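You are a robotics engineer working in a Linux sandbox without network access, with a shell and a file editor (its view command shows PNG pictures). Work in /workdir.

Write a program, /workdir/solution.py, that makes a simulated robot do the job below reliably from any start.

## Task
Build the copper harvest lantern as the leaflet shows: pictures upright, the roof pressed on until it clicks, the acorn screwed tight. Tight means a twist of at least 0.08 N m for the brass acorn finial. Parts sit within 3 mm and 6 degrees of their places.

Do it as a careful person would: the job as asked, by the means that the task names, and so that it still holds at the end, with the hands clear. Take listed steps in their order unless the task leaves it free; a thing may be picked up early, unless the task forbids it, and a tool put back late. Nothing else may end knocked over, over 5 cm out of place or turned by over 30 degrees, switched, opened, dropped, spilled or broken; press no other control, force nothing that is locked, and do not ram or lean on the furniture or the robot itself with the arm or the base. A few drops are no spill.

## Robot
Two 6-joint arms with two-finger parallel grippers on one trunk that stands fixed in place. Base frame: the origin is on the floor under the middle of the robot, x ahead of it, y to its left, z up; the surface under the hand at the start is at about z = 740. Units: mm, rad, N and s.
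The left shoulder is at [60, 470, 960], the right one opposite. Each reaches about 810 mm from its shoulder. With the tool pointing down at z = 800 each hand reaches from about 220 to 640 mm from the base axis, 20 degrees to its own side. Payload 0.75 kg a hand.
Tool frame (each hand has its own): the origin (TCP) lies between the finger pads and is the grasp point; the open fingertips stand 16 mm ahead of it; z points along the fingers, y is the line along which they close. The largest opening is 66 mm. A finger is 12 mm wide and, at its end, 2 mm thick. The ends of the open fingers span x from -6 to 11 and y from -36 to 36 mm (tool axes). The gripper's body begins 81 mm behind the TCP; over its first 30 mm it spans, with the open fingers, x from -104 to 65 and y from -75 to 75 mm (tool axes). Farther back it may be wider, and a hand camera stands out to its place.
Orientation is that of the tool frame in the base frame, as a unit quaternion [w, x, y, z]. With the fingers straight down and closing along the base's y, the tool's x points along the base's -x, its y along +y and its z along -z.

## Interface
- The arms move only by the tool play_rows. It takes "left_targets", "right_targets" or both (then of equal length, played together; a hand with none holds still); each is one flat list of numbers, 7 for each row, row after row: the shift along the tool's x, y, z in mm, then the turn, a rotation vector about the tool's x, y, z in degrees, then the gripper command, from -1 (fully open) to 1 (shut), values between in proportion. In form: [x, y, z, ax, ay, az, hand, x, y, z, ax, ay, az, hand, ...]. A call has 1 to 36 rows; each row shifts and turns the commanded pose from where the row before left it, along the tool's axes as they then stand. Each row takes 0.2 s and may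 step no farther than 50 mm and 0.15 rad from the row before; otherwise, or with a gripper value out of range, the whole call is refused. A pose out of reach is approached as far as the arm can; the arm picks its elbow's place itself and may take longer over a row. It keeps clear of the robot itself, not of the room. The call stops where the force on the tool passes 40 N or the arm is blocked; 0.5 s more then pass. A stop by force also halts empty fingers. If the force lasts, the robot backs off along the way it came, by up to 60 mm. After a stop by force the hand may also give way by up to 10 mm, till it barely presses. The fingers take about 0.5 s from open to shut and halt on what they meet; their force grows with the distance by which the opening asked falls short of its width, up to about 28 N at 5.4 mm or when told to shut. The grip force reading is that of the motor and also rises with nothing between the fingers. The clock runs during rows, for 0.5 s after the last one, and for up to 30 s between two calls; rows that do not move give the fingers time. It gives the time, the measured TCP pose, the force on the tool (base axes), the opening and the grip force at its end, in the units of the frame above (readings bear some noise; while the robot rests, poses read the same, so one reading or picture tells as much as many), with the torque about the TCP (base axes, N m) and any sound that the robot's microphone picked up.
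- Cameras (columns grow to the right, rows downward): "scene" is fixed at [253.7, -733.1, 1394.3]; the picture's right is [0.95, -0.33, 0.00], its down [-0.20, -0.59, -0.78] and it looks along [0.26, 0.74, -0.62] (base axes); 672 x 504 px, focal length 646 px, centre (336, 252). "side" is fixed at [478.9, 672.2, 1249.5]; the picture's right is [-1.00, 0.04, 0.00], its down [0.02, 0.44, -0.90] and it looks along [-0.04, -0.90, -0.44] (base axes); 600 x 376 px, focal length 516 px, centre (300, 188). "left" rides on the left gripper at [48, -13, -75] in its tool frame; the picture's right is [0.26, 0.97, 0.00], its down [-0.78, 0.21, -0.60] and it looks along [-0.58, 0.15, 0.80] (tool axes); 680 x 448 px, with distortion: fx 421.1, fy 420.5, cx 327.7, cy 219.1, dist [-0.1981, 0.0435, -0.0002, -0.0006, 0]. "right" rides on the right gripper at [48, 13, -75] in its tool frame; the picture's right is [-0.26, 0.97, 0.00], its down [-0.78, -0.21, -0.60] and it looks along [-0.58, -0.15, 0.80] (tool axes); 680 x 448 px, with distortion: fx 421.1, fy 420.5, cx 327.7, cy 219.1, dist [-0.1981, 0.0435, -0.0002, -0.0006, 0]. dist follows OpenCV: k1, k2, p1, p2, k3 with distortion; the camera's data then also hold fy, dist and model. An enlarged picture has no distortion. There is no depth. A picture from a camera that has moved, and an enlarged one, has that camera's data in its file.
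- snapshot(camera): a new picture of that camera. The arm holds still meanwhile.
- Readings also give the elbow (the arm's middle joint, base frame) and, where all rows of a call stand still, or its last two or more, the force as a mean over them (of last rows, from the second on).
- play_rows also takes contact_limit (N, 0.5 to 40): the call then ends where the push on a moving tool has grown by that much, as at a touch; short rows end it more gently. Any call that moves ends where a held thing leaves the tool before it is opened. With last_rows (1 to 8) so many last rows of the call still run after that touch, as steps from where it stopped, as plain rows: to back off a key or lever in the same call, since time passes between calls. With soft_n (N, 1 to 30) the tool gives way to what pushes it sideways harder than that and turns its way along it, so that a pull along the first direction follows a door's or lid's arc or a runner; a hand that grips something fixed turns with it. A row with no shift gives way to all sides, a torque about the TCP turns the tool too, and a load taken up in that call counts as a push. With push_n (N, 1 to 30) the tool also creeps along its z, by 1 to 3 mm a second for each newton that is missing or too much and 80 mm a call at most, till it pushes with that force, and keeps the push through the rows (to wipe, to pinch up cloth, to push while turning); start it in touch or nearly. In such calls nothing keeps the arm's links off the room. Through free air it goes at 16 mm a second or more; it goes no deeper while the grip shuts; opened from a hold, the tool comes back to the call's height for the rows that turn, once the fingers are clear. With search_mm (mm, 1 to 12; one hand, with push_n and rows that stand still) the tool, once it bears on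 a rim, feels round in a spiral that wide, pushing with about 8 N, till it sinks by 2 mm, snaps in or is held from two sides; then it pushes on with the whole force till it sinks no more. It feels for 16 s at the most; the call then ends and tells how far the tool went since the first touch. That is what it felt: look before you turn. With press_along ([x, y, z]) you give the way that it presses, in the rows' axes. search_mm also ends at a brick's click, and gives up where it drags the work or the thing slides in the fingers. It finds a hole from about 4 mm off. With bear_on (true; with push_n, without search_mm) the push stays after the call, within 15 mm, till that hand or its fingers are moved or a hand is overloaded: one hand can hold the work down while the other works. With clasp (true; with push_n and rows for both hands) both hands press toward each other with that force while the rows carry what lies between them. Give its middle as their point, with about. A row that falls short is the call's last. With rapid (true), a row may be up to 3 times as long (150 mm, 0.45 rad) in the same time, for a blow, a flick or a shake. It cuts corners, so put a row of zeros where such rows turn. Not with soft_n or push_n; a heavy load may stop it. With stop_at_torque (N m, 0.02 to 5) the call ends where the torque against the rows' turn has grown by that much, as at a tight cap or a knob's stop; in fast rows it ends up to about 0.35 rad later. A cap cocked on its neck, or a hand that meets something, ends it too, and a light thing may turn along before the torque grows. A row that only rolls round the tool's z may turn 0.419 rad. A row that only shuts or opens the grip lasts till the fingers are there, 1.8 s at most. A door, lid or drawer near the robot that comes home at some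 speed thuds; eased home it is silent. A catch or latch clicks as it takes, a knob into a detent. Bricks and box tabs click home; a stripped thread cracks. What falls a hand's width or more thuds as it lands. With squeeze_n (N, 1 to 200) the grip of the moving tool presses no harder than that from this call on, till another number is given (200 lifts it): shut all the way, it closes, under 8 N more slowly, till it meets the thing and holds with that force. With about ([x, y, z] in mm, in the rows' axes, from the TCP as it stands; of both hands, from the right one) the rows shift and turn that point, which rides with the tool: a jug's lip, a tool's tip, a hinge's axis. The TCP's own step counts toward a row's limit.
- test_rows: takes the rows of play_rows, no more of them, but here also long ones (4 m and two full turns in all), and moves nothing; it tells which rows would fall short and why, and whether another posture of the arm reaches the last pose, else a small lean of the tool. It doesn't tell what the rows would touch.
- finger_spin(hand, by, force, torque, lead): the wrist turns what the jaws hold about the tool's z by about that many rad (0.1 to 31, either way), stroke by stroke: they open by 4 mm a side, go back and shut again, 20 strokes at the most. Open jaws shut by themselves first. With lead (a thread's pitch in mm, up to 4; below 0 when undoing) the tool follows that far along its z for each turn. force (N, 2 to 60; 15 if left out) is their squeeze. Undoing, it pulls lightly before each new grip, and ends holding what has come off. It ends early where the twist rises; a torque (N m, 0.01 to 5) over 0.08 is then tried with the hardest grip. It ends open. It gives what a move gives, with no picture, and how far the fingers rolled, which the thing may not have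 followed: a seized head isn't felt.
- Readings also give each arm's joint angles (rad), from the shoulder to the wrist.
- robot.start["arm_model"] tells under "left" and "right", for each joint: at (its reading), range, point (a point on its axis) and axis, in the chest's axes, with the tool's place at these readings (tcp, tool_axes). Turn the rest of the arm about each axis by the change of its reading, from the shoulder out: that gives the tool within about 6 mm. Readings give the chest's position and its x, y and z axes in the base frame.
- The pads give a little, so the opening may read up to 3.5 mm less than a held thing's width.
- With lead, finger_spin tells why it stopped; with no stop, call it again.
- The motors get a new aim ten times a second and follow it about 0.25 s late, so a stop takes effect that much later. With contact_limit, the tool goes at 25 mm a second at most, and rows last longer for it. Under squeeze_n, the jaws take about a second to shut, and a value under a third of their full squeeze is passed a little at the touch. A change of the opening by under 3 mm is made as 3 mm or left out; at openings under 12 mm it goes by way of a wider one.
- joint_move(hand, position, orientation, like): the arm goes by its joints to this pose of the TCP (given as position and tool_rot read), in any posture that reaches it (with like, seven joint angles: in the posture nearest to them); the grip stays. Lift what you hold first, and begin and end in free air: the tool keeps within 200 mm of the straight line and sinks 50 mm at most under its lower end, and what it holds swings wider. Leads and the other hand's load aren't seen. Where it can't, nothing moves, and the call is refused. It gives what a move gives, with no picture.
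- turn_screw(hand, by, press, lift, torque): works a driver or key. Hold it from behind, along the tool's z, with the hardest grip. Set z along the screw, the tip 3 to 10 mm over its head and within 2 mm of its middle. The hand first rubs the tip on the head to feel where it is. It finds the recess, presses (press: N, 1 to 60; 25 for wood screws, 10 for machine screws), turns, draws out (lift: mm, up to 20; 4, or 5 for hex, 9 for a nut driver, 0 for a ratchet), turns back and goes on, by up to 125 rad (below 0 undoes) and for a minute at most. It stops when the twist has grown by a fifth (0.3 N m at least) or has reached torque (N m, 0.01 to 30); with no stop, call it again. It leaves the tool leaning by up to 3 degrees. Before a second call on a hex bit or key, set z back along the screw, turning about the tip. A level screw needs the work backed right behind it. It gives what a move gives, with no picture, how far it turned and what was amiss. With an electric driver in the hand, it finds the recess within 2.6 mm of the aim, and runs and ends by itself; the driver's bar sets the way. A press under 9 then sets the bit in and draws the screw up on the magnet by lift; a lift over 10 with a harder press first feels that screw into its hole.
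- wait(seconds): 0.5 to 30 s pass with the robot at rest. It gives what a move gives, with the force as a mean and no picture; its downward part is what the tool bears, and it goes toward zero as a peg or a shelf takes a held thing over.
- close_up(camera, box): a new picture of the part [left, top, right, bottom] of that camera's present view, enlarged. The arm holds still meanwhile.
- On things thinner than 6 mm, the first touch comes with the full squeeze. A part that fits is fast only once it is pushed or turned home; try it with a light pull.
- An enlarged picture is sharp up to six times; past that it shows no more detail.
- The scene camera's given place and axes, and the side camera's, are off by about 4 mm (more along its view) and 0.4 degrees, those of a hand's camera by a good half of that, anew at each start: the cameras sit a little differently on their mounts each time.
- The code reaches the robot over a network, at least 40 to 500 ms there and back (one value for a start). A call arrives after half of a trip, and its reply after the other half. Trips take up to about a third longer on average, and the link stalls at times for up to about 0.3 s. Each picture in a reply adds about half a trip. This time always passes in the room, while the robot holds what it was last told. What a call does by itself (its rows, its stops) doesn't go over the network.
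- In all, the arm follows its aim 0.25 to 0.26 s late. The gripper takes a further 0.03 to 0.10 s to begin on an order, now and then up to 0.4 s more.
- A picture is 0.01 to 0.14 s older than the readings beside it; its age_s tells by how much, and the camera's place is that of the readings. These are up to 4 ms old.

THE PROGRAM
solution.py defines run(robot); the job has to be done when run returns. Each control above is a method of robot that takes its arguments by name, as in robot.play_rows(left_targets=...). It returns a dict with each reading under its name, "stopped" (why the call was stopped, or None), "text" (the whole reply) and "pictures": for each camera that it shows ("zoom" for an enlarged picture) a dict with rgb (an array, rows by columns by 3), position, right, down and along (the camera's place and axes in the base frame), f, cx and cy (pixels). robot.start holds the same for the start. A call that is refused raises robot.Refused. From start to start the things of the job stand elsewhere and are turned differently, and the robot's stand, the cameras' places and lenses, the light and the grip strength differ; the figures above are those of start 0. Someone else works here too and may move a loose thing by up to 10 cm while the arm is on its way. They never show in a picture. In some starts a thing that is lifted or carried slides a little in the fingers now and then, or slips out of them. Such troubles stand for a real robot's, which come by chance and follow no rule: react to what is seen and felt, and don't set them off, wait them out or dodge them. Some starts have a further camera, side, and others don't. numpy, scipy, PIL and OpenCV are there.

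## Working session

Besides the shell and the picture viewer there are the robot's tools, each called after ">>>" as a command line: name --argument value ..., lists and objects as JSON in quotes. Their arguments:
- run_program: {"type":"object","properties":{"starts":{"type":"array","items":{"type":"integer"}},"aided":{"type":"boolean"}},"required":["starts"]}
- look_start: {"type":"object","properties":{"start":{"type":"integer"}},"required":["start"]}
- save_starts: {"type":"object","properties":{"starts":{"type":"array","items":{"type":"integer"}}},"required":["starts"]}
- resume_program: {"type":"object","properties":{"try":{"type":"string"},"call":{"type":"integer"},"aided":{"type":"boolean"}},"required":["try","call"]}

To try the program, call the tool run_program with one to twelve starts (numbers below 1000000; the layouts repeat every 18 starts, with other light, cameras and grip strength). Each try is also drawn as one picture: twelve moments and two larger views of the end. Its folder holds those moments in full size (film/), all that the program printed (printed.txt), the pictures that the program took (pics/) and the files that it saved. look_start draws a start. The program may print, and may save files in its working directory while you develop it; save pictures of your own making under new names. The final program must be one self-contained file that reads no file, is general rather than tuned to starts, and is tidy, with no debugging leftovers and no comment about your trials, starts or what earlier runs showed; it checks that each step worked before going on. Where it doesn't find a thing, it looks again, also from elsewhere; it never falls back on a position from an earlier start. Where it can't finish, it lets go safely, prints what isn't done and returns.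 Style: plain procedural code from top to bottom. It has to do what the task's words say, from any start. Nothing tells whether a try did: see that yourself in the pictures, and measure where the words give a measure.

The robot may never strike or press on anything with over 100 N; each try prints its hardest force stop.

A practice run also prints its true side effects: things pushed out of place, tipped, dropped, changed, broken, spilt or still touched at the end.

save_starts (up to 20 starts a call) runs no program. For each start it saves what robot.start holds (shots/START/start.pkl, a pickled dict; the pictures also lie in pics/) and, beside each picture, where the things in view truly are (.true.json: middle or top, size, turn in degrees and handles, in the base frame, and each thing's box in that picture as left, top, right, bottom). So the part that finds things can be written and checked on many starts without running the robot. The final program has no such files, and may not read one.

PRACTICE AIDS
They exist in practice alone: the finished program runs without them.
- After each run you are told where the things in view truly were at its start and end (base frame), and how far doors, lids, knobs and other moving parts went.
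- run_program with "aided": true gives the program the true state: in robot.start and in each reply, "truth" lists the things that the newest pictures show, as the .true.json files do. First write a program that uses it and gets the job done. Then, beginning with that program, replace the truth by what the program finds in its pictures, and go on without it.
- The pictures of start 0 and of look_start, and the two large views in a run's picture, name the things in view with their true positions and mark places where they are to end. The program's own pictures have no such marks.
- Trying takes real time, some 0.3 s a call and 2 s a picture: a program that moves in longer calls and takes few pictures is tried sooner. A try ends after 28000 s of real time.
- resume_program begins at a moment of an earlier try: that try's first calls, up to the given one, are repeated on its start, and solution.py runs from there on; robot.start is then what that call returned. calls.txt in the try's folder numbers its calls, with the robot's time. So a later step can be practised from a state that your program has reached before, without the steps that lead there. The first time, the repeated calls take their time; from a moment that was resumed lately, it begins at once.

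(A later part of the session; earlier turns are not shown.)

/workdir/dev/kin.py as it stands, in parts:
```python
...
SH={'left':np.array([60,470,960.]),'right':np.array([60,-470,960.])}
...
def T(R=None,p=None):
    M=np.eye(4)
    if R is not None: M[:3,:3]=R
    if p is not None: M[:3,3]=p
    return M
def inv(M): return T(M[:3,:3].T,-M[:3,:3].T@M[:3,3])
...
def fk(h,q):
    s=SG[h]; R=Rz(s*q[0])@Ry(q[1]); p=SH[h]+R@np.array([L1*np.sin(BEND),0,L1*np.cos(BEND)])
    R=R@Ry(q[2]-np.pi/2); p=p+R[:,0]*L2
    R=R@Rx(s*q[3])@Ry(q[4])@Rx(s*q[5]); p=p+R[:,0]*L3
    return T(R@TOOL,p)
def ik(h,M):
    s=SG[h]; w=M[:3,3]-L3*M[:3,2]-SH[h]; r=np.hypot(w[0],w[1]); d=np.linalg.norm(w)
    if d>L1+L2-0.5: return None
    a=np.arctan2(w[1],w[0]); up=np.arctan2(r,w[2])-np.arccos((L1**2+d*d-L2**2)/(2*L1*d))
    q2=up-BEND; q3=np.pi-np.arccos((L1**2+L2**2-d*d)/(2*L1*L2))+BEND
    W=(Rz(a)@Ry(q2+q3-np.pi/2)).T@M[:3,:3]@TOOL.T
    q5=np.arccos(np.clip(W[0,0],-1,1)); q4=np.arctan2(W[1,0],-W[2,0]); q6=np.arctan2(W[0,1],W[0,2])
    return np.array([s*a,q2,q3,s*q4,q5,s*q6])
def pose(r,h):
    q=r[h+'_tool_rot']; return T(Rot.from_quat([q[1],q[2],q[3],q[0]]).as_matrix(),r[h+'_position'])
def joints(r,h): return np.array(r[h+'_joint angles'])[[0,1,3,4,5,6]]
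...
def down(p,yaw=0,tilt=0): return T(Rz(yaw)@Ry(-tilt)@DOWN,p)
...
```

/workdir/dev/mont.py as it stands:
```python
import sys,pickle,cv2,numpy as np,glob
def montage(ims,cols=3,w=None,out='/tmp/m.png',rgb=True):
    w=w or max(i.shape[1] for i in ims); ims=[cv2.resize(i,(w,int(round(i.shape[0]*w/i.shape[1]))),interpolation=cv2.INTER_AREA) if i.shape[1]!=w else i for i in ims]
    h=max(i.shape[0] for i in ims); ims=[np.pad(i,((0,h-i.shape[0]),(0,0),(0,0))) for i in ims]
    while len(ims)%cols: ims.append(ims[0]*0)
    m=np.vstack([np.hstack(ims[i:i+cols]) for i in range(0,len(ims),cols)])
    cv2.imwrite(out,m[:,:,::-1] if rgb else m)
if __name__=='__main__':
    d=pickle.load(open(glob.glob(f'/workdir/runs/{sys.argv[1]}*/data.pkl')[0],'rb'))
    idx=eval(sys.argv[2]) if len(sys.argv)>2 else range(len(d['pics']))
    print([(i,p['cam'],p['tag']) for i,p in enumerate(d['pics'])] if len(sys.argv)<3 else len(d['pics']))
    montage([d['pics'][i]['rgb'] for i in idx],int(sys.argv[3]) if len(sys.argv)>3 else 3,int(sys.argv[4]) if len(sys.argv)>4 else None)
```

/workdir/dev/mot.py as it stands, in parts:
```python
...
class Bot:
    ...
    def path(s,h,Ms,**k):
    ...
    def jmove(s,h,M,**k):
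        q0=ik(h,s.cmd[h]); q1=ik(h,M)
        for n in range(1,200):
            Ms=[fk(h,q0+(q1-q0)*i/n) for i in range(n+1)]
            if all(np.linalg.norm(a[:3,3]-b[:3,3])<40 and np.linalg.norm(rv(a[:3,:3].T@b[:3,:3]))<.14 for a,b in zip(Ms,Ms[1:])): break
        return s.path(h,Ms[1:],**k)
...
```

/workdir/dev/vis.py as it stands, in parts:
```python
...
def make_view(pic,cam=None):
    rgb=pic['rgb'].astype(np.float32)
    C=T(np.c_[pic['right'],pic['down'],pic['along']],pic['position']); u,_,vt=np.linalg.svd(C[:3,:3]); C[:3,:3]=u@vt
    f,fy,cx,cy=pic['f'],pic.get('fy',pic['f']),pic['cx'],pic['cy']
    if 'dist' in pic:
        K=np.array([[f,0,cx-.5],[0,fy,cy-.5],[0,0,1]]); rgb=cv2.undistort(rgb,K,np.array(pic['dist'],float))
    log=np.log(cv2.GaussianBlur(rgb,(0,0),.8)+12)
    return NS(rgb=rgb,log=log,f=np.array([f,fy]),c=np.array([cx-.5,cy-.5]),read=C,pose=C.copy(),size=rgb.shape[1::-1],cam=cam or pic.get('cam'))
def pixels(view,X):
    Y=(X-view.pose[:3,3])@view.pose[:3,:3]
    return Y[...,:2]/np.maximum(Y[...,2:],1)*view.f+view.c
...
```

```bash
cd /workdir/dev; python3 - <<'E'
from kin import *
np.set_printoptions(precision=1,suppress=True,linewidth=220)
def refine(h,q,p):
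    J=np.array([(fk(h,q+1e-5*e)[:3,3]-fk(h,q)[:3,3])/1e-5 for e in np.eye(6)]).T
    return q+np.linalg.solve(J.T@J/.1**2+np.eye(6)/.0003**2,J.T@(p-fk(h,q)[:3,3])/.1**2)
for st in(2,3):
    o=pickle.load(open(f'../runs/010_start{st}/servo.pkl','rb'))
    for i,(d,q,p,q0) in enumerate(o):
        m=(refine('right',q,np.array(p))-q0)*1000
        if st==2 or i>=45: print(i,d[0],d-m)
E
```

```text
0 0.0 [  1.9  -5.5 -16.8   0.1   1.8  -3.4]
1 2.0 [  3.6  -6.5 -14.6   2.    4.   -1.4]
2 4.0 [  5.8  -8.9 -11.9   1.1  -3.1   0.6]
3 6.0 [ 6.5 -8.2 -9.9  3.   0.6  2.6]
4 8.0 [  6.  -11.2  -7.7   2.7  -2.2   3.6]
5 10.0 [ 6.7 -9.4 -8.8  5.   4.8  3.6]
6 12.0 [ 6.7 -6.9 -8.2  5.   2.   1.6]
7 14.0 [ 6.3 -7.2 -6.9  5.3  3.6  2.6]
8 16.0 [ 7.1 -5.7 -8.1  5.8  6.7  2.6]
9 18.0 [ 6.  -8.  -7.2 -2.8  6.1  0.6]
10 20.0 [ 8.  -9.5 -5.5 -0.8 -0.9  2.6]
11 22.0 [ 5.  -9.3 -7.1 -0.8  1.3  4.6]
12 24.0 [ 5.4 -9.1 -8.1  1.3  7.2  5.6]
13 26.0 [ 5.6 -7.4 -6.6 -0.   5.   5.6]
14 28.0 [  6.4 -12.6  -5.    0.3  -0.2   5.6]
15 30.0 [  5.6 -10.7  -4.7   2.    2.    5.6]
16 28.0 [  3.6 -15.4  -6.4  -2.   -4.9   3.6]
17 26.0 [  1.4 -17.3  -8.5  -0.1  -2.    1.6]
18 24.0 [ -0.7 -19.8  -8.9   0.9  -7.1  -0.4]
19 22.0 [ -2.9 -21.8 -10.7  -1.2  -3.9  -2.4]
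20 20.0 [ -4.8 -23.6 -12.7  -3.2  -4.1  -4.4]
21 18.0 [ -5.7 -26.1 -12.7  -0.7   2.2  -4.4]
22 16.0 [ -5.  -27.9  -9.6  -3.3  -9.8  -2.4]
23 14.0 [ -6.3 -29.6 -11.5  -2.   -4.9  -4.4]
24 12.0 [ -8.  -31.9 -11.9   2.2  -4.   -5.4]
25 10.0 [ -5.7 -33.2 -12.4  -0.1  -7.   -5.4]
26 8.0 [ -5.5 -32.1 -14.1  -1.1  -1.8  -3.4]
27 6.0 [ -7.4 -34.2  -9.6   1.   -4.1  -5.4]
28 4.0 [ -6.8 -35.1 -11.6   1.8  -7.8  -6.4]
29 2.0 [ -6.2 -34.9 -12.1   0.1  -1.2  -4.4]
30 0.0 [ -6.  -36.8 -12.3  -1.8  -5.4  -4.4]
31 -2.0 [ -7.1 -37.6  -9.1   1.1  -5.4  -6.4]
32 -4.0 [ -7.  -32.3 -11.   -0.9  -0.4  -5.4]
33 -6.0 [ -6.9 -34.4 -10.8  -0.8  -2.2  -5.4]
34 -8.0 [ -5.6 -36.5  -5.9  -2.7  -8.2  -4.4]
35 -10.0 [ -7.6 -36.7  -7.9  -0.7  -6.1  -4.4]
36 -12.0 [ -4.7 -34.7  -7.1  -3.1  -1.3  -3.4]
37 -14.0 [ -4.5 -35.8  -6.8  -4.6  -7.   -1.4]
38 -16.0 [ -5.1 -35.   -8.3  -3.9  -4.   -1.4]
39 -18.0 [ -3.2 -34.4  -9.1  -5.9  -6.   -0.4]
40 -20.0 [ -4.7 -34.5 -10.9  -4.1  -4.2  -0.4]
41 -22.0 [ -3.8 -36.4 -10.9  -4.8  -6.3   0.6]
42 -24.0 [ -4.5 -31.4  -9.5  -1.1  -0.9   0.6]
43 -26.0 [ -4.9 -33.7 -10.2  -3.2  -3.4  -1.4]
44 -28.0 [ -3.5 -35.5 -10.   -4.1  -7.3   0.6]
45 -26.0 [ -1.2 -29.4  -9.5  -1.9   4.    2.6]
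46 -22.0 [  2.6 -24.6 -11.4   1.    5.9   6.6]
47 -18.0 [  6.7 -20.5  -9.3   1.    6.9  10.6]
48 -12.0 [  5.2 -14.1  -4.7   3.8   2.2   9.6]
49 -6.0 [ 8.4 -8.2 -1.9  0.9  1.1 11.6]
50 4.0 [ 7.6 -9.7  2.8  1.  -3.1 12.6]
51 14.0 [ 7.4 -5.7 -1.6  1.9  0.1  7.6]
52 34.0 [ 4.5 -4.7 -3.9  3.9  2.9  9.6]
53 54.0 [ 4.9 -5.2 -4.3  1.7  5.1  3.6]
54 84.0 [ 0.8 -6.9  0.8  4.   4.   3.6]
55 54.0 [ -4.5 -37.  -11.4  -1.6  -5.1  -8.4]
56 34.0 [ -4.3 -32.9 -18.1  -3.   -1.2  -5.4]
57 14.0 [ -3.1 -33.3 -16.5  -1.9  -5.   -1.4]
58 4.0 [ -4.3 -32.5 -23.5  -3.    4.1  -4.4]
59 -6.0 [ -2.  -31.2 -22.5  -3.8   1.4  -2.4]
60 -12.0 [ -3.6 -34.  -15.1  -3.1  -5.2  -3.4]
61 -18.0 [ -4.1 -31.3 -16.2  -4.3   1.   -2.4]
62 -22.0 [ -2.7 -35.1 -13.   -5.2  -6.1  -0.4]
63 -26.0 [ -4.  -34.3 -16.6  -1.8  -1.1  -3.4]
64 -30.0 [ -5.1 -34.  -18.1  -1.9  -0.1  -5.4]
65 60.0 [ 7.8 -6.6  2.8  6.1 -3.6 11.6]
66 0.0 [ -3.7 -33.6 -18.5  -2.1   0.1  -8.4]
67 -60.0 [ -6.9 -23.7 -31.8  -0.8   1.   -9.4]
68 0.0 [  2.   -0.2 -15.2   2.2   9.1   5.6]
69 60.0 [  6.5 -10.2  -4.2   1.9   9.1  13.6]
70 0.0 [ -5.1 -33.3 -18.7  -1.9  -3.3  -4.4]
71 -60.0 [ -3.3 -38.9  -7.2  -4.  -11.   -7.4]
72 0.0 [ 7.4 -8.9 -1.8 -0.1 -5.   7.6]
73 60.0 [ 6.5 -6.6 -2.7  0.9  2.   6.6]
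74 20.0 [ -2.8 -30.9 -24.   -3.2   0.9  -0.4]
75 0.0 [  0.4 -19.1 -15.2  -2.1   5.1   0.6]
76 -60.0 [ -7.1 -28.5 -24.9  -0.9   2.7 -10.4]
77 -20.0 [ 4.4 -7.6 -5.5  0.9  2.6  1.6]
78 0.0 [  0.2 -19.7 -10.   -0.2  -0.3   0.6]
79 60.0 [ 4.7 -6.5 -2.6  2.   2.   4.6]
80 20.0 [ -5.  -37.5 -14.3  -2.8  -2.8  -5.4]
81 0.0 [  0.3 -17.9 -16.7  -2.2   2.1   0.6]
82 -60.0 [ -7.3 -30.7 -24.5  -2.   -0.8 -10.4]
83 -20.0 [ 2.6 -6.1 -6.   1.   4.5  1.6]
84 0.0 [  1.  -22.5  -6.6  -1.9  -3.1   0.6]
45 -26.0 [ -4.6 -33.2  -8.1   1.9  -5.6   0.6]
46 -22.0 [ -0.1 -28.1  -4.4  -2.9  -1.4   4.6]
47 -18.0 [  3.6 -23.6  -6.7   1.    2.9   8.6]
48 -12.0 [  9.7 -17.8  -1.1   0.   -3.3   3.6]
49 -6.0 [  8.9 -11.7  -5.4  -0.9   1.3   6.6]
50 4.0 [ 5.7 -4.1 -4.1  4.   2.2  0.6]
51 14.0 [ 5.2 -4.  -3.2  4.8  1.7  0.6]
52 34.0 [ 4.4 -2.8 -4.3  2.9  2.6  6.6]
53 54.0 [  7.5 -10.3   5.8   1.9  -3.8  10.6]
54 84.0 [  3.5 -13.5   7.5   1.9  -0.9   5.6]
55 54.0 [ -7.9 -37.7 -11.5  -1.8  -4.8 -10.4]
56 34.0 [ -5.3 -37.9  -9.6  -4.   -7.8  -7.4]
57 14.0 [ -5.3 -38.4  -9.8  -3.   -5.2  -3.4]
58 4.0 [ -2.9 -36.9 -10.1  -6.2  -6.3  -0.4]
59 -6.0 [ -4.5 -35.9 -10.9  -4.1  -9.1  -0.4]
60 -12.0 [ -4.5 -31.4 -14.8  -3.1  -1.2  -3.4]
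61 -18.0 [ -5.1 -34.2 -12.9  -3.9  -5.9  -2.4]
62 -22.0 [ -4.2 -34.9 -15.3  -5.   -4.4  -0.4]
63 -26.0 [ -4.9 -38.4  -6.8  -5.2  -8.2   0.6]
64 -30.0 [ -5.  -35.9 -10.5  -3.9  -4.8   1.6]
65 60.0 [ 2.5 -2.8 -7.2  3.9  5.9  4.6]
66 0.0 [ -3.5 -35.6 -19.   -5.1  -0.2  -4.4]
67 -60.0 [ -2.9 -30.5 -28.2  -2.2   6.3  -0.4]
68 0.0 [ 7.2 -7.3 -8.   1.8  7.4  3.6]
69 60.0 [ 7.8 -7.9 -3.7  2.   4.4  7.6]
70 0.0 [ -5.1 -33.6 -20.5  -4.9   0.1   0.6]
71 -60.0 [ -5.8 -35.9 -19.6  -2.2  -0.8  -3.4]
72 0.0 [ 9.  -7.6 -4.8  2.1  4.9  5.6]
73 60.0 [ 9.9 -6.6 -0.8  1.1  1.9  7.6]
74 20.0 [ -5.9 -35.  -16.9  -1.2  -3.   -4.4]
75 0.0 [  0.6 -22.9  -8.9  -2.    4.9   2.6]
76 -60.0 [ -3.8 -35.6 -17.8  -4.2  -4.2  -2.4]
77 -20.0 [ 8.4 -8.7 -0.8 -1.1  0.9 11.6]
78 0.0 [  0.7 -21.5  -8.9   0.    1.8   2.6]
79 60.0 [ 5.  -8.4 -4.3  4.2  6.2  2.6]
80 20.0 [ -5.2 -34.3 -17.7  -0.9  -1.2  -2.4]
81 0.0 [ -1.7 -23.3 -10.4  -0.1  -0.2  -1.4]
82 -60.0 [ -2.7 -35.2 -19.4  -5.8   1.1  -0.4]
83 -20.0 [  4.6  -3.2 -17.7   4.   13.3   4.6]
84 0.0 [ -0.8 -16.3 -10.2  -1.8  -0.1   2.6]
```

```bash
cd /workdir; cat > solution.py <<'E'
import sys; sys.path.insert(0,'/workdir/dev')
from mot import *
np.set_printoptions(precision=1,suppress=True,linewidth=220)
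def run(robot):
    b=Bot(robot); rad=np.radians; h='right'
    b.jmove('left',down([300,650,1100],rad(30)))
    M=down([320,-60,990],rad(20)); b.jmove(h,M)
    qq=Rot.from_matrix(M[:3,:3]).as_quat()
    r=robot.joint_move(hand=h,position=[float(x) for x in M[:3,3]],orientation=[float(qq[3])]+[float(x) for x in qq[:3]]); b.cmd[h]=M.copy()
    def show(tag,r):
        P=pose(r,h); tip=P[:3,3]+100*P[:3,2]
        print(tag,r['time_s'],r['stopped'] or '',(ik(h,b.cmd[h])-joints(r,h))*1000,'tcp',P[:3,3]-b.cmd[h][:3,3],'tip',tip-b.cmd[h][:3,3]-100*b.cmd[h][:3,2],np.array(r[h+'_contact_force']))
    for i in range(4): show('wait',robot.wait(seconds=.5))
    for i in range(6): show('zero',b.path(h,[b.cmd[h]]))
    for i in range(8): show('z2',b.path(h,[T(None,[0,0,-2])@b.cmd[h]]))
    for i in range(3): show('wait',robot.wait(seconds=.5))
    for i in range(8): show('z4 slow',b.path(h,[T(None,[0,0,-.5*k])@b.cmd[h] for k in range(1,9)]))
    for i in range(8): show('z4 lim',b.path(h,[T(None,[0,0,-4])@b.cmd[h]],contact_limit=10))
    for i in range(8): show('x.5',b.path(h,[T(None,[.5,0,0])@b.cmd[h]]))
    for i in range(8): show('y.5',b.path(h,[T(None,[0,.5,0])@b.cmd[h]]))
    for i in range(6): show('wait3',robot.wait(seconds=3))
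    for i in range(3): show('wait30',robot.wait(seconds=30))
E
```

```text
(no output)
```

>>> run_program --starts '[2]'

```text
start 2: the program ran to its end; ended at 195 s after 65 calls; force stops 0; side effects: none; picture: runs/011_start2/film.png
truly, at the start (base frame, mm): copper lantern frame middle [476.0, 32.0, 804.0], turned 67.0 degrees; slim flameless candle middle [333.0, 217.0, 787.0], turned -83.0 degrees; red berry ring middle [333.0, -15.0, 746.0], turned -74.0 degrees; wide pumpkin pane middle [471.0, -141.0, 803.0], turned -97.0 degrees; wide pumpkin pane middle [396.0, -133.0, 803.0], turned -97.0 degrees; narrow leaf pane middle [433.0, -137.0, 803.0], turned -97.0 degrees; narrow leaf pane middle [358.0, -128.0, 803.0], turned -97.0 degrees; copper lantern roof middle [485.0, 267.0, 772.0], turned 151.0 degrees; brass acorn finial middle [574.0, -119.0, 752.0], turned 55.0 degrees; pane holder middle [417.0, -135.0, 752.0], turned -97.0 degrees
truly, at the end (base frame, mm): copper lantern frame middle [476.0, 32.0, 804.0], turned 67.0 degrees; slim flameless candle middle [333.0, 217.0, 787.0], turned -83.0 degrees; red berry ring middle [333.0, -15.0, 746.0], turned -74.0 degrees; wide pumpkin pane middle [471.0, -141.0, 803.0], turned -97.0 degrees; wide pumpkin pane middle [396.0, -133.0, 803.0], turned -97.0 degrees; narrow leaf pane middle [433.0, -137.0, 803.0], turned -97.0 degrees; narrow leaf pane middle [358.0, -128.0, 803.0], turned -97.0 degrees; copper lantern roof middle [485.0, 267.0, 772.0], turned 151.0 degrees; brass acorn finial middle [574.0, -119.0, 752.0], turned 55.0 degrees; pane holder middle [417.0, -135.0, 752.0], turned -97.0 degrees
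6  1.4]
x.5 64.9  [-2.  -9.4 -5.4  0.  -2.5 -0. ] tcp [-2.2 -1.1 -6.1] tip [-3.  -2.3 -6.1] [-2.3 -2.9  0.9]
x.5 66.0  [-2.8 -8.5 -7.   0.  -1.9 -0.9] tcp [-2.7 -1.1 -6.4] tip [-3.7 -2.5 -6.4] [-3.5 -2.7  0.7]
x.5 67.1  [ -3.7 -11.6  -8.6   0.   -1.2  -0.8] tcp [-3.3 -1.3 -7.2] tip [-4.3 -2.7 -7.2] [-3.2 -3.8  1.1]
x.5 68.2  [ -4.6 -12.7  -8.2   0.   -3.6  -1.6] tcp [-4.2 -2.  -8.2] tip [-5.5 -4.1 -8.2] [-6.8 -7.2 -0.6]
x.5 69.2  [ -5.4 -12.7  -9.7   0.   -5.   -2.5] tcp [-4.8 -2.1 -8.9] tip [-6.2 -4.4 -8.9] [-6.3 -8.3  0.1]
x.5 70.4  [ -3.3 -11.8 -10.3   0.   -4.3   0.7] tcp [-3.8 -2.7 -8.7] tip [-5.2 -5.  -8.7] [-4.7 -7.3 -0.1]
y.5 71.5  [ -2.7 -10.3 -12.8   0.   -3.3   1.2] tcp [-3.6 -3.1 -8.7] tip [-5.  -5.4 -8.7] [-5.4 -6.4 -0.9]
y.5 72.5  [ -2.2  -8.9 -15.2   0.   -2.3   1.8] tcp [-3.5 -3.5 -8.6] tip [-4.7 -5.8 -8.6] [-4.6 -6.8  0. ]
y.5 73.7  [ -1.6  -7.4 -15.7   0.   -1.3   2.3] tcp [-3.4 -4.  -8.6] tip [-4.7 -6.1 -8.6] [-5.7 -7.9 -0.2]
y.5 74.7  [ -1.1  -9.9 -14.2   0.   -2.3   2.9] tcp [-3.2 -3.7 -8.5] tip [-4.6 -6.  -8.5] [-5.1 -9.4 -0.2]
y.5 75.8  [ -0.5  -8.5 -15.7   0.   -1.2   3.4] tcp [-3.1 -4.1 -8.4] tip [-4.3 -6.3 -8.4] [-5.4 -9.2 -0.5]
y.5 77.0  [  0.   -7.  -16.2   0.   -1.2   4. ] tcp [-2.9 -4.4 -8.2] tip [-4.3 -6.7 -8.2] [-5.8 -8.6 -0.3]
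y.5 78.0  [  0.6 -10.5 -13.7   0.   -2.2   4.5] tcp [-2.5 -4.1 -9.3] tip [-3.9 -6.4 -9.3] [-5.5 -9.  -0.9]
y.5 79.2  [  1.1  -9.1 -16.2   0.   -1.2   5.1] tcp [-2.4 -4.5 -9.2] tip [-3.8 -6.8 -9.2] [-5.2 -7.   0.2]
wait3 83.1  [  1.1 -11.1 -14.2   0.   -1.2   5.1] tcp [-2.2 -4.1 -9. ] tip [-3.5 -6.2 -9. ] [-4.  -6.  -0.8]
wait3 87.0  [  1.1 -11.1 -12.2   0.   -1.2   5.1] tcp [-2.  -3.9 -9. ] tip [-3.3 -6.  -9. ] [-4.5 -5.3 -0.4]
wait3 90.8  [  1.1 -13.1 -10.2   0.   -1.2   5.1] tcp [-1.9 -3.7 -9. ] tip [-3.2 -5.8 -9. ] [-2.  -4.4  0.3]
wait3 94.7  [  1.1 -13.1 -10.2   0.   -1.2   5.1] tcp [-1.8 -3.5 -9. ] tip [-3.1 -5.6 -9. ] [-2.5 -3.3  0.4]
wait3 98.6  [  1.1 -13.1 -10.2   0.   -1.2   5.1] tcp [-1.8 -3.4 -9.1] tip [-3.1 -5.5 -9.1] [-1.9 -4.1 -0.7]
wait3 102.5  [  1.1 -13.1  -9.2   0.   -1.2   5.1] tcp [-1.6 -3.2 -9.3] tip [-2.9 -5.3 -9.3] [-1.4 -2.2  0.7]
wait30 133.3  [  1.1 -16.1  -9.2  -2.   -1.2   5.1] tcp [ -1.7  -3.1 -10.1] tip [ -3.1  -5.4 -10.1] [-0.3 -1.3 -0.1]
wait30 164.2  [  1.1 -16.1  -9.2  -2.   -1.2   5.1] tcp [ -1.8  -3.1 -10.6] tip [ -3.2  -5.4 -10.6] [-0.5 -0.7 -0.3]
wait30 195.1  [  1.1 -18.1  -9.2  -2.   -1.2   5.1] tcp [ -1.7  -3.1 -10.8] tip [ -3.1  -5.4 -10.8] [ 0.2 -0.1 -0.4]
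```

```bash
cd /workdir; head -45 runs/011_start2/printed.txt
```

```text
wait 9.5  [ -3.4  -9.1 -11.    0.   -4.3  -3.4] tcp [-2.5 -2.1 -8.1] tip [-3.8 -4.2 -8.1] [-6.4 -9.2 -2. ]
wait 10.9  [ -3.4 -11.1 -11.    0.   -4.3  -3.4] tcp [-2.4 -2.  -8. ] tip [-3.7 -4.1 -8. ] [-5.6 -8.7 -1.7]
wait 12.3  [ -3.4 -11.1 -11.    0.   -2.3  -1.4] tcp [-2.1 -1.6 -8.1] tip [-3.2 -3.4 -8.1] [-2.1 -2.7 -1. ]
wait 13.6  [ -1.4 -11.1 -11.    0.   -2.3  -1.4] tcp [-2.  -1.6 -8.2] tip [-3.1 -3.4 -8.2] [-2.5 -2.9 -0.1]
zero 14.7  [ -1.4 -11.1 -11.    0.   -2.3  -1.4] tcp [-2.  -1.6 -8.3] tip [-3.1 -3.4 -8.3] [-2.5 -3.5  0. ]
zero 15.8  [ -1.4 -11.1 -11.    0.   -2.3  -1.4] tcp [-1.9 -1.6 -8.3] tip [-3.  -3.4 -8.3] [-2.4 -3.2  0. ]
zero 16.9  [ -1.4 -11.1 -10.    0.   -2.3  -1.4] tcp [-1.9 -1.6 -8.4] tip [-3.  -3.4 -8.4] [-2.6 -2.8  0.2]
zero 18.0  [ -1.4 -11.1 -10.    0.   -2.3  -1.4] tcp [-1.9 -1.6 -8.4] tip [-3.  -3.4 -8.4] [-1.  -2.6  0.7]
zero 19.1  [ -1.4 -11.1 -10.    0.   -2.3  -1.4] tcp [-1.8 -1.6 -8.5] tip [-2.9 -3.4 -8.5] [-3.2 -2.7  0.2]
zero 20.1  [ -1.4 -11.1 -10.    0.   -2.3  -1.4] tcp [-1.8 -1.6 -8.5] tip [-2.9 -3.4 -8.5] [-1.8 -2.4 -0.1]
z2 21.2  [ -1.4 -10.8  -4.    0.   -4.7  -1.4] tcp [-1.6 -1.  -6.7] tip [-2.7 -2.6 -6.7] [-1.9  0.   1.5]
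z2 22.3  [ -1.4 -10.3  -1.    0.   -4.1  -1.4] tcp [-0.7 -0.2 -5.3] tip [-1.5 -1.6 -5.3] [0.9 2.9 3.8]
z2 23.4  [-1.4 -9.9 -6.1  0.  -0.5 -1.4] tcp [-1.1 -0.5 -6.5] tip [-1.9 -1.9 -6.5] [1.6 1.7 3.1]
z2 24.5  [-1.4 -9.3 -3.2  0.  -1.8 -1.4] tcp [-0.8 -0.2 -5.7] tip [-1.4 -1.3 -5.7] [0.3 0.9 2.9]
z2 25.5  [-1.4 -9.8  2.5  0.  -4.2 -1.4] tcp [-0.6  0.  -4.5] tip [-1.2 -1.1 -4.5] [0.2 1.2 2.3]
z2 26.6  [-1.4 -9.2  1.2  0.  -5.5  0.6] tcp [-0.8 -0.1 -4.4] tip [-1.4 -1.2 -4.4] [1.1 1.8 4. ]
z2 27.7  [ -1.4 -10.5   2.8   0.   -6.8   0.6] tcp [-0.6  0.  -4.2] tip [-1.2 -1.1 -4.2] [-0.2  1.2  3. ]
z2 28.8  [ -1.4 -11.8  -3.6   0.   -2.    0.6] tcp [-0.9 -0.5 -6.1] tip [-1.7 -1.7 -6.1] [0.4 2.4 2.4]
wait 30.2  [ -1.4 -11.8  -3.6   0.   -1.    0.6] tcp [-0.9 -0.6 -6.4] tip [-1.7 -2.  -6.4] [1.5 1.9 2.8]
wait 31.6  [ -1.4 -11.8  -5.6   0.   -1.    0.6] tcp [-0.9 -0.6 -6.8] tip [-1.7 -2.  -6.8] [1.4 2.1 2.1]
wait 32.9  [ -1.4 -11.8  -5.6   0.   -1.    0.6] tcp [-0.9 -0.7 -7. ] tip [-1.9 -2.1 -7. ] [0.5 1.6 1.6]
z4 slow 35.4  [ -1.4 -10.2  -2.7   0.   -2.4   0.6] tcp [-1.1 -0.9 -5.9] tip [-1.9 -2.3 -5.9] [1.1 2.1 3.4]
z4 slow 37.9  [-1.4 -8.5 -3.1  0.  -4.8  0.6] tcp [-0.8 -1.1 -5.1] tip [-1.4 -2.2 -5.1] [0.3 2.3 2.5]
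z4 slow 40.4  [-1.4 -9.6  0.2  0.  -4.   0.6] tcp [-0.6 -0.1 -4.2] tip [-1.2 -1.  -4.2] [1.1 1.1 2.4]
z4 slow 42.9  [-1.4 -7.5  0.3  0.  -6.1  0.6] tcp [-1.2 -1.  -4.3] tip [-2.  -2.2 -4.3] [-0.5 -0.4  1.9]
z4 slow 45.4  [-1.4 -9.3 -0.9  0.  -4.2  0.6] tcp [-0.8 -0.7 -4.5] tip [-1.4 -1.6 -4.5] [0.3 0.6 3.2]
z4 slow 47.9  [ 0.6 -8.9  0.6  0.  -4.2  0.6] tcp [-0.6 -0.4 -4.2] tip [-1.2 -1.3 -4.2] [-0.1  2.1  3.1]
z4 slow 50.4  [ 0.6 -9.3  3.9  0.  -7.1  0.6] tcp [-0.4 -0.4 -3.8] tip [-1.  -1.3 -3.8] [0.6 1.8 3.2]
z4 slow 52.9  [  0.6 -10.5   1.    0.   -4.9   0.6] tcp [-0.5 -0.3 -4.4] tip [-1.3 -1.3 -4.4] [-0.3  0.6  4. ]
z4 lim 54.0  [ 0.6 -8.7  0.8  0.  -6.6  0.6] tcp [-0.6 -0.6 -3.8] tip [-1.4 -1.6 -3.8] [0.8 1.4 3.4]
z4 lim 55.0  [ 0.6 -7.6  1.4  0.  -5.2  0.6] tcp [-0.7 -0.9 -3.7] tip [-1.5 -1.9 -3.7] [1.5 1.4 3.6]
z4 lim 56.1  [  0.6 -11.4   5.8   0.   -8.8   0.6] tcp [-0.4  0.  -3.3] tip [-1.  -0.9 -3.3] [0.2 1.6 3.4]
z4 lim 57.2  [ 0.6 -8.1 -1.1  0.  -4.2  0.6] tcp [-0.9 -1.4 -4.3] tip [-1.7 -2.6 -4.3] [0.4 0.8 3.6]
z4 lim 58.3  [ 0.6 -9.6  2.8  0.  -4.7  0.6] tcp [-0.7 -0.3 -3.9] tip [-1.5 -1.3 -3.9] [0.  0.4 3.1]
z4 lim 59.4  [ 0.6 -7.9  1.5  0.  -6.   0.6] tcp [-0.6 -0.6 -3.5] tip [-1.2 -1.5 -3.5] [0.9 1.  2.2]
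z4 lim 60.5  [ 0.6 -9.1  2.   0.  -5.2  0.6] tcp [-0.6 -1.  -4. ] tip [-1.4 -2.  -4. ] [0.6 0.9 2.4]
z4 lim 61.6  [  0.6 -11.2   1.2   0.   -4.4   0.6] tcp [-0.6 -0.7 -4.9] tip [-1.4 -1.7 -4.9] [0.  0.5 2.8]
x.5 62.7  [ -0.2 -11.3  -2.3   0.   -1.8  -0.3] tcp [-1.1 -0.9 -5.7] tip [-1.9 -2.1 -5.7] [1.4 2.7 1.9]
x.5 63.8  [ -1.1 -10.4  -3.9   0.   -3.2  -1.2] tcp [-1.7 -1.1 -5.9] tip [-2.5 -2.3 -5.9] [-2.2 -1.6  1.4]
x.5 64.9  [-2.  -9.4 -5.4  0.  -2.5 -0. ] tcp [-2.2 -1.1 -6.1] tip [-3.  -2.3 -6.1] [-2.3 -2.9  0.9]
x.5 66.0  [-2.8 -8.5 -7.   0.  -1.9 -0.9] tcp [-2.7 -1.1 -6.4] tip [-3.7 -2.5 -6.4] [-3.5 -2.7  0.7]
x.5 67.1  [ -3.7 -11.6  -8.6   0.   -1.2  -0.8] tcp [-3.3 -1.3 -7.2] tip [-4.3 -2.7 -7.2] [-3.2 -3.8  1.1]
x.5 68.2  [ -4.6 -12.7  -8.2   0.   -3.6  -1.6] tcp [-4.2 -2.  -8.2] tip [-5.5 -4.1 -8.2] [-6.8 -7.2 -0.6]
x.5 69.2  [ -5.4 -12.7  -9.7   0.   -5.   -2.5] tcp [-4.8 -2.1 -8.9] tip [-6.2 -4.4 -8.9] [-6.3 -8.3  0.1]
x.5 70.4  [ -3.3 -11.8 -10.3   0.   -4.3   0.7] tcp [-3.8 -2.7 -8.7] tip [-5.2 -5.  -8.7] [-4.7 -7.3 -0.1]
```

```bash
cd /workdir
cd dev; python3 - <<'E'
from kin import *
from mont import montage
np.set_printoptions(precision=2,suppress=True,linewidth=220)
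ims=[]
for st in range(18):
    s=pickle.load(open(f'../shots/{st}/start.pkl','rb')); p=s['pictures']
    m=[]
    for h in SH:
        c=p[h]; m.append((inv(pose(s,h))@T(np.c_[c['right'],c['down'],c['along']],c['position']))[:3,3])
    print(st,p['scene']['position'],p['scene']['f'],p['scene']['rgb'].shape[:2],p['side']['position'],p['side']['f'],p['side']['rgb'].shape[:2],m[1],p['right']['f'],p['right']['rgb'].shape[:2],s['left_position'],s['right_position'])
    ims.append(p['scene']['rgb'])
montage(ims,5,380)
E
```

```text
0 [ 253.7 -733.1 1394.3] 645.7 (504, 672) [ 478.9  672.2 1249.5] 516.5 (376, 600) [ 46.74  13.02 -76.24] 421.1 (448, 680) [343.6, 80.3, 966.4] [347.8, -232.2, 1066.1]
1 [ 124.8 -809.  1667. ] 475.2 (504, 672) [ 700.8  906.5 1100.7] 486.5 (376, 600) [ 46.7   13.65 -76.57] 421.1 (448, 680) [385.6, 229.9, 1026.0] [333.5, -707.1, 1005.3]
2 [ 278.2 -975.3 1494.4] 692.4 (504, 672) [ -22.3 1097.2 1288.4] 516.5 (376, 600) [ 48.49  13.48 -76.39] 421.1 (448, 680) [346.2, 65.1, 966.1] [341.7, -241.2, 1098.3]
3 [ -178.6 -1012.7  1931.8] 692.4 (504, 672) [   21.1 -1219.9  1076.7] 516.5 (376, 600) [ 48.83  12.96 -75.84] 421.1 (448, 680) [346.3, 68.8, 996.1] [261.6, -769.6, 1040.0]
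4 [ 261.8  430.1 1633.4] 557.6 (504, 672) [  99.5 1062.1 1300.8] 516.5 (376, 600) [ 46.92  12.52 -76.18] 421.1 (448, 680) [343.2, 80.8, 1004.0] [344.9, -235.4, 1090.0]
5 [ 154.2 -947.6 1554.5] 692.4 (504, 672) [-269.4  961.4 1368. ] 516.5 (376, 600) [ 48.94  12.22 -76.49] 421.1 (448, 680) [332.5, 119.7, 1009.0] [317.1, -156.9, 1056.5]
6 [ 416.7  708.1 1497.9] 666.0 (504, 672) [-217.4 -554.1 1173.6] 516.5 (376, 600) [ 46.97  11.66 -76.24] 421.1 (448, 680) [321.8, 147.2, 1058.5] [313.6, -163.3, 1084.7]
7 [  30.5 -607.9 1807.3] 692.4 (504, 672) [-480.8 -571.8 1363. ] 516.5 (376, 600) [ 47.04  11.96 -75.71] 421.1 (448, 680) [401.0, 313.9, 1080.0] [345.2, -67.9, 1029.2]
8 [-228.3  459.1 1984. ] 692.4 (504, 672) [   7.   802.9 1082. ] 516.5 (376, 600) [ 48.39  12.03 -76.32] 421.1 (448, 680) [349.0, 229.8, 1007.8] [380.4, -635.9, 957.7]
9 [ 294.9  824.7 1356. ] 594.3 (504, 672) [  27.  1582.4 1391.2] 516.5 (376, 600) [ 46.46  12.22 -75.92] 421.1 (448, 680) [308.2, 174.7, 1091.3] [321.2, -147.3, 1023.0]
10 [  18.8 -392.  1522.1] 637.4 (504, 672) [ 211.1  832.2 1257.1] 499.3 (376, 600) [ 47.22  13.57 -75.83] 421.1 (448, 680) [347.6, 63.1, 1025.0] [386.7, -234.6, 1006.5]
11 [ 204.1 -578.6 1382.4] 692.4 (504, 672) [ 103.8  829.7 1218. ] 516.5 (376, 600) [ 48.34  11.82 -76.05] 421.1 (448, 680) [356.5, 218.1, 1007.2] [337.7, -101.6, 1045.1]
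12 [ -55.   860.4 1346.4] 646.1 (504, 672) [-248.8 -274.7 1259.1] 516.5 (376, 600) [ 48.98  12.61 -76.31] 421.1 (448, 680) [310.3, 326.1, 1009.6] [288.7, 2.5, 1041.5]
13 [ 677.4 -811.9 1736.1] 692.4 (504, 672) [ 203.6  846.3 1152.5] 516.5 (376, 600) [ 48.37  11.82 -76.  ] 421.1 (448, 680) [334.4, 112.5, 997.0] [321.1, -147.4, 1017.9]
14 [  17.1 -844.5 1675. ] 511.0 (504, 672) [ 208.1  809.6 1192.9] 491.7 (376, 600) [ 47.28  13.34 -75.92] 421.1 (448, 680) [384.9, 162.0, 967.4] [317.7, -724.2, 1007.4]
15 [ 190.7  898.  1417.1] 603.1 (504, 672) [ 264.1 -645.4 1247.9] 516.5 (376, 600) [ 48.58  12.52 -76.15] 421.1 (448, 680) [260.5, 128.2, 1086.0] [275.1, -86.5, 1079.2]
16 [ 190.1 -662.3 1426.2] 692.4 (504, 672) [ 165.6  860.2 1068.4] 516.5 (376, 600) [ 48.39  11.93 -76.1 ] 421.1 (448, 680) [335.4, 110.6, 1011.4] [293.5, -198.1, 1099.1]
17 [ 127.2 -717.7 1771.4] 692.4 (504, 672) [  -14.2 -1045.7  1285.7] 516.5 (376, 600) [ 48.41  13.03 -76.15] 421.1 (448, 680) [374.3, 185.8, 997.6] [346.8, -690.1, 991.5]
```

View /tmp/m.png

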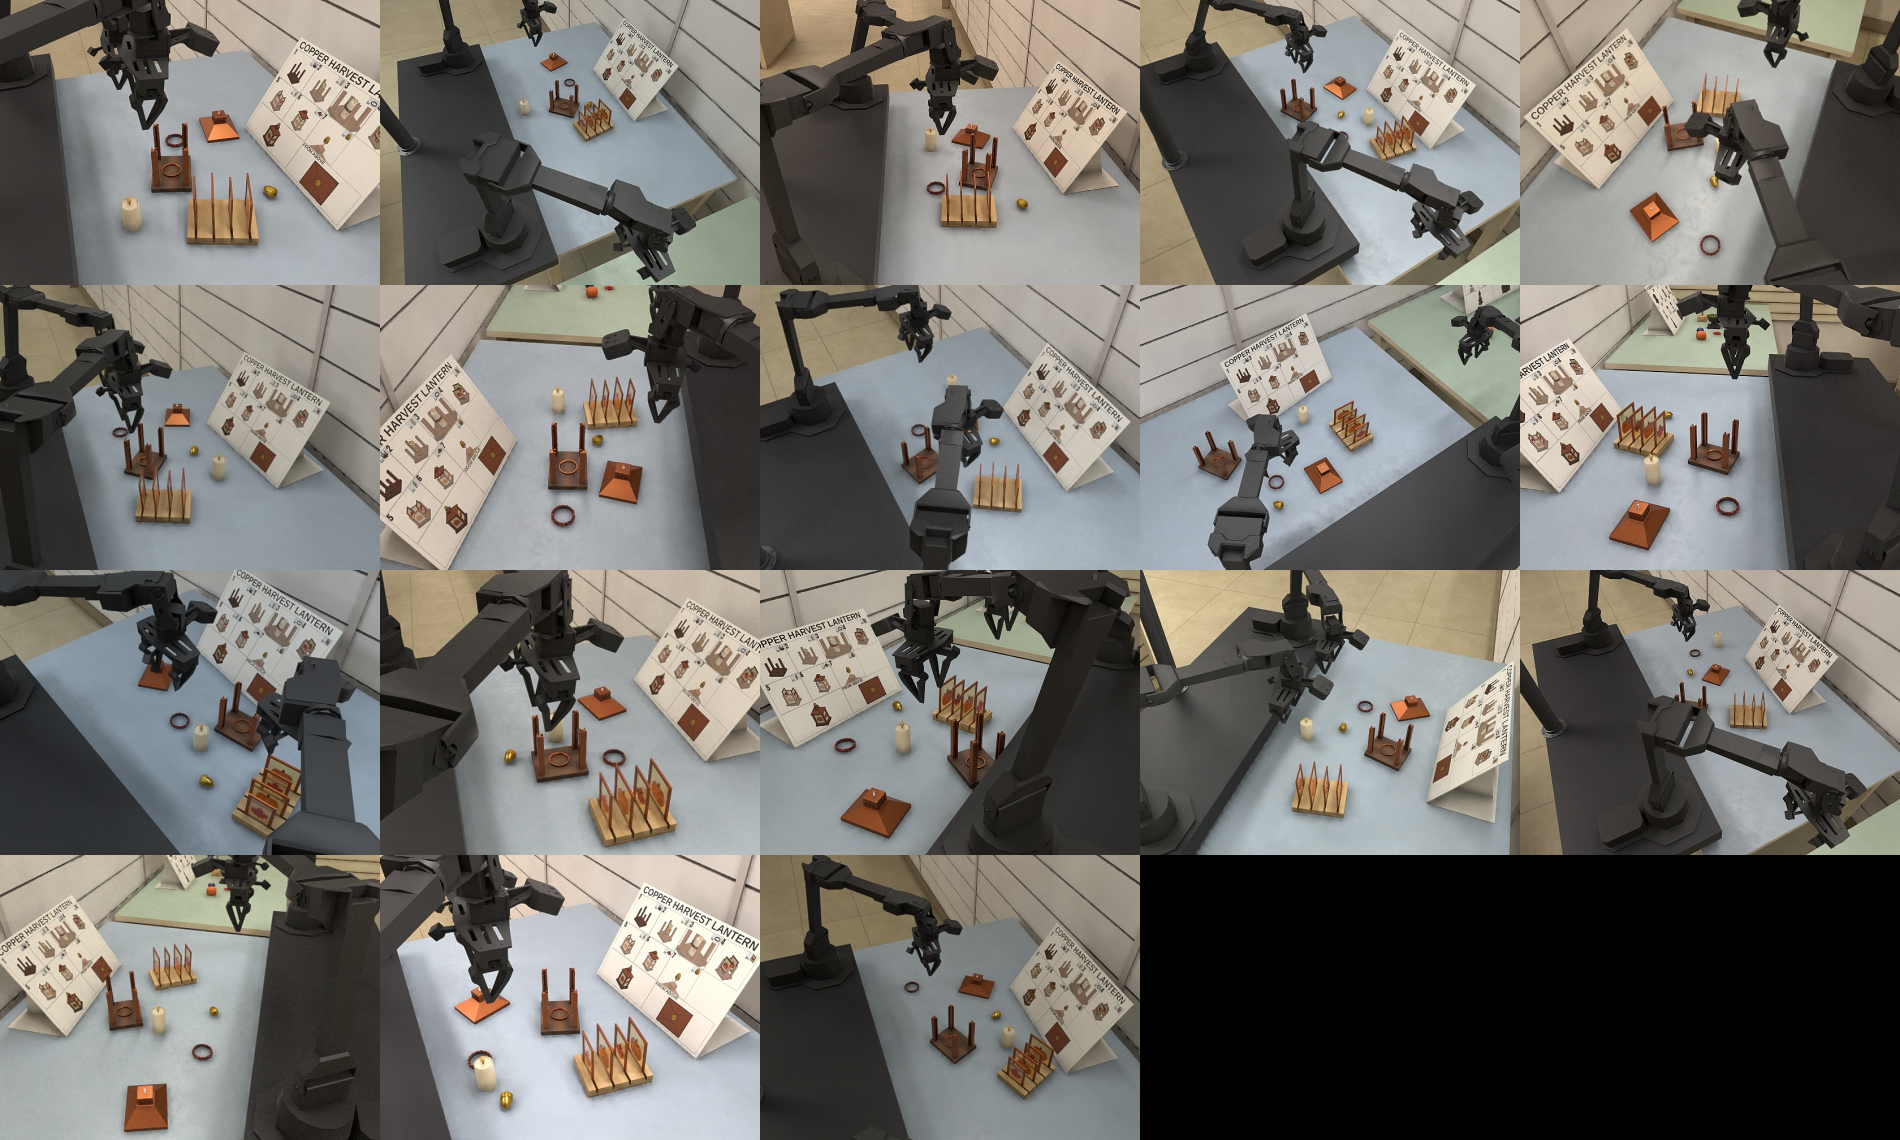

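```bash
cd /workdir/dev; python3 - <<'E'
from vis import *; from kin import *
from mont import montage
ims=[]
for st in (0,1,3,9,13,15):
    s=pickle.load(open(f'../shots/{st}/start.pkl','rb'))
    for c in('scene',) if st not in(0,1,13) else ('scene','side'):
        v=make_view(s['pictures'][c]); im=(255*(v.rgb/255)**.6).astype(np.uint8).copy()
        for (x,z),col in(((150,833),(255,0,0)),((175,833),(0,255,0)),((175,740),(0,0,255)),((700,740),(255,255,0)),((840,940),(255,0,255))):
            u=pixels(v,np.array([[x,y,z] for y in range(-580,600,20)],float))
            for p in u: cv2.circle(im,tuple(p.round().astype(int)),1,col,-1)
        ims.append(im)
montage(ims,3,640)
E
```

```text
(no output)
```

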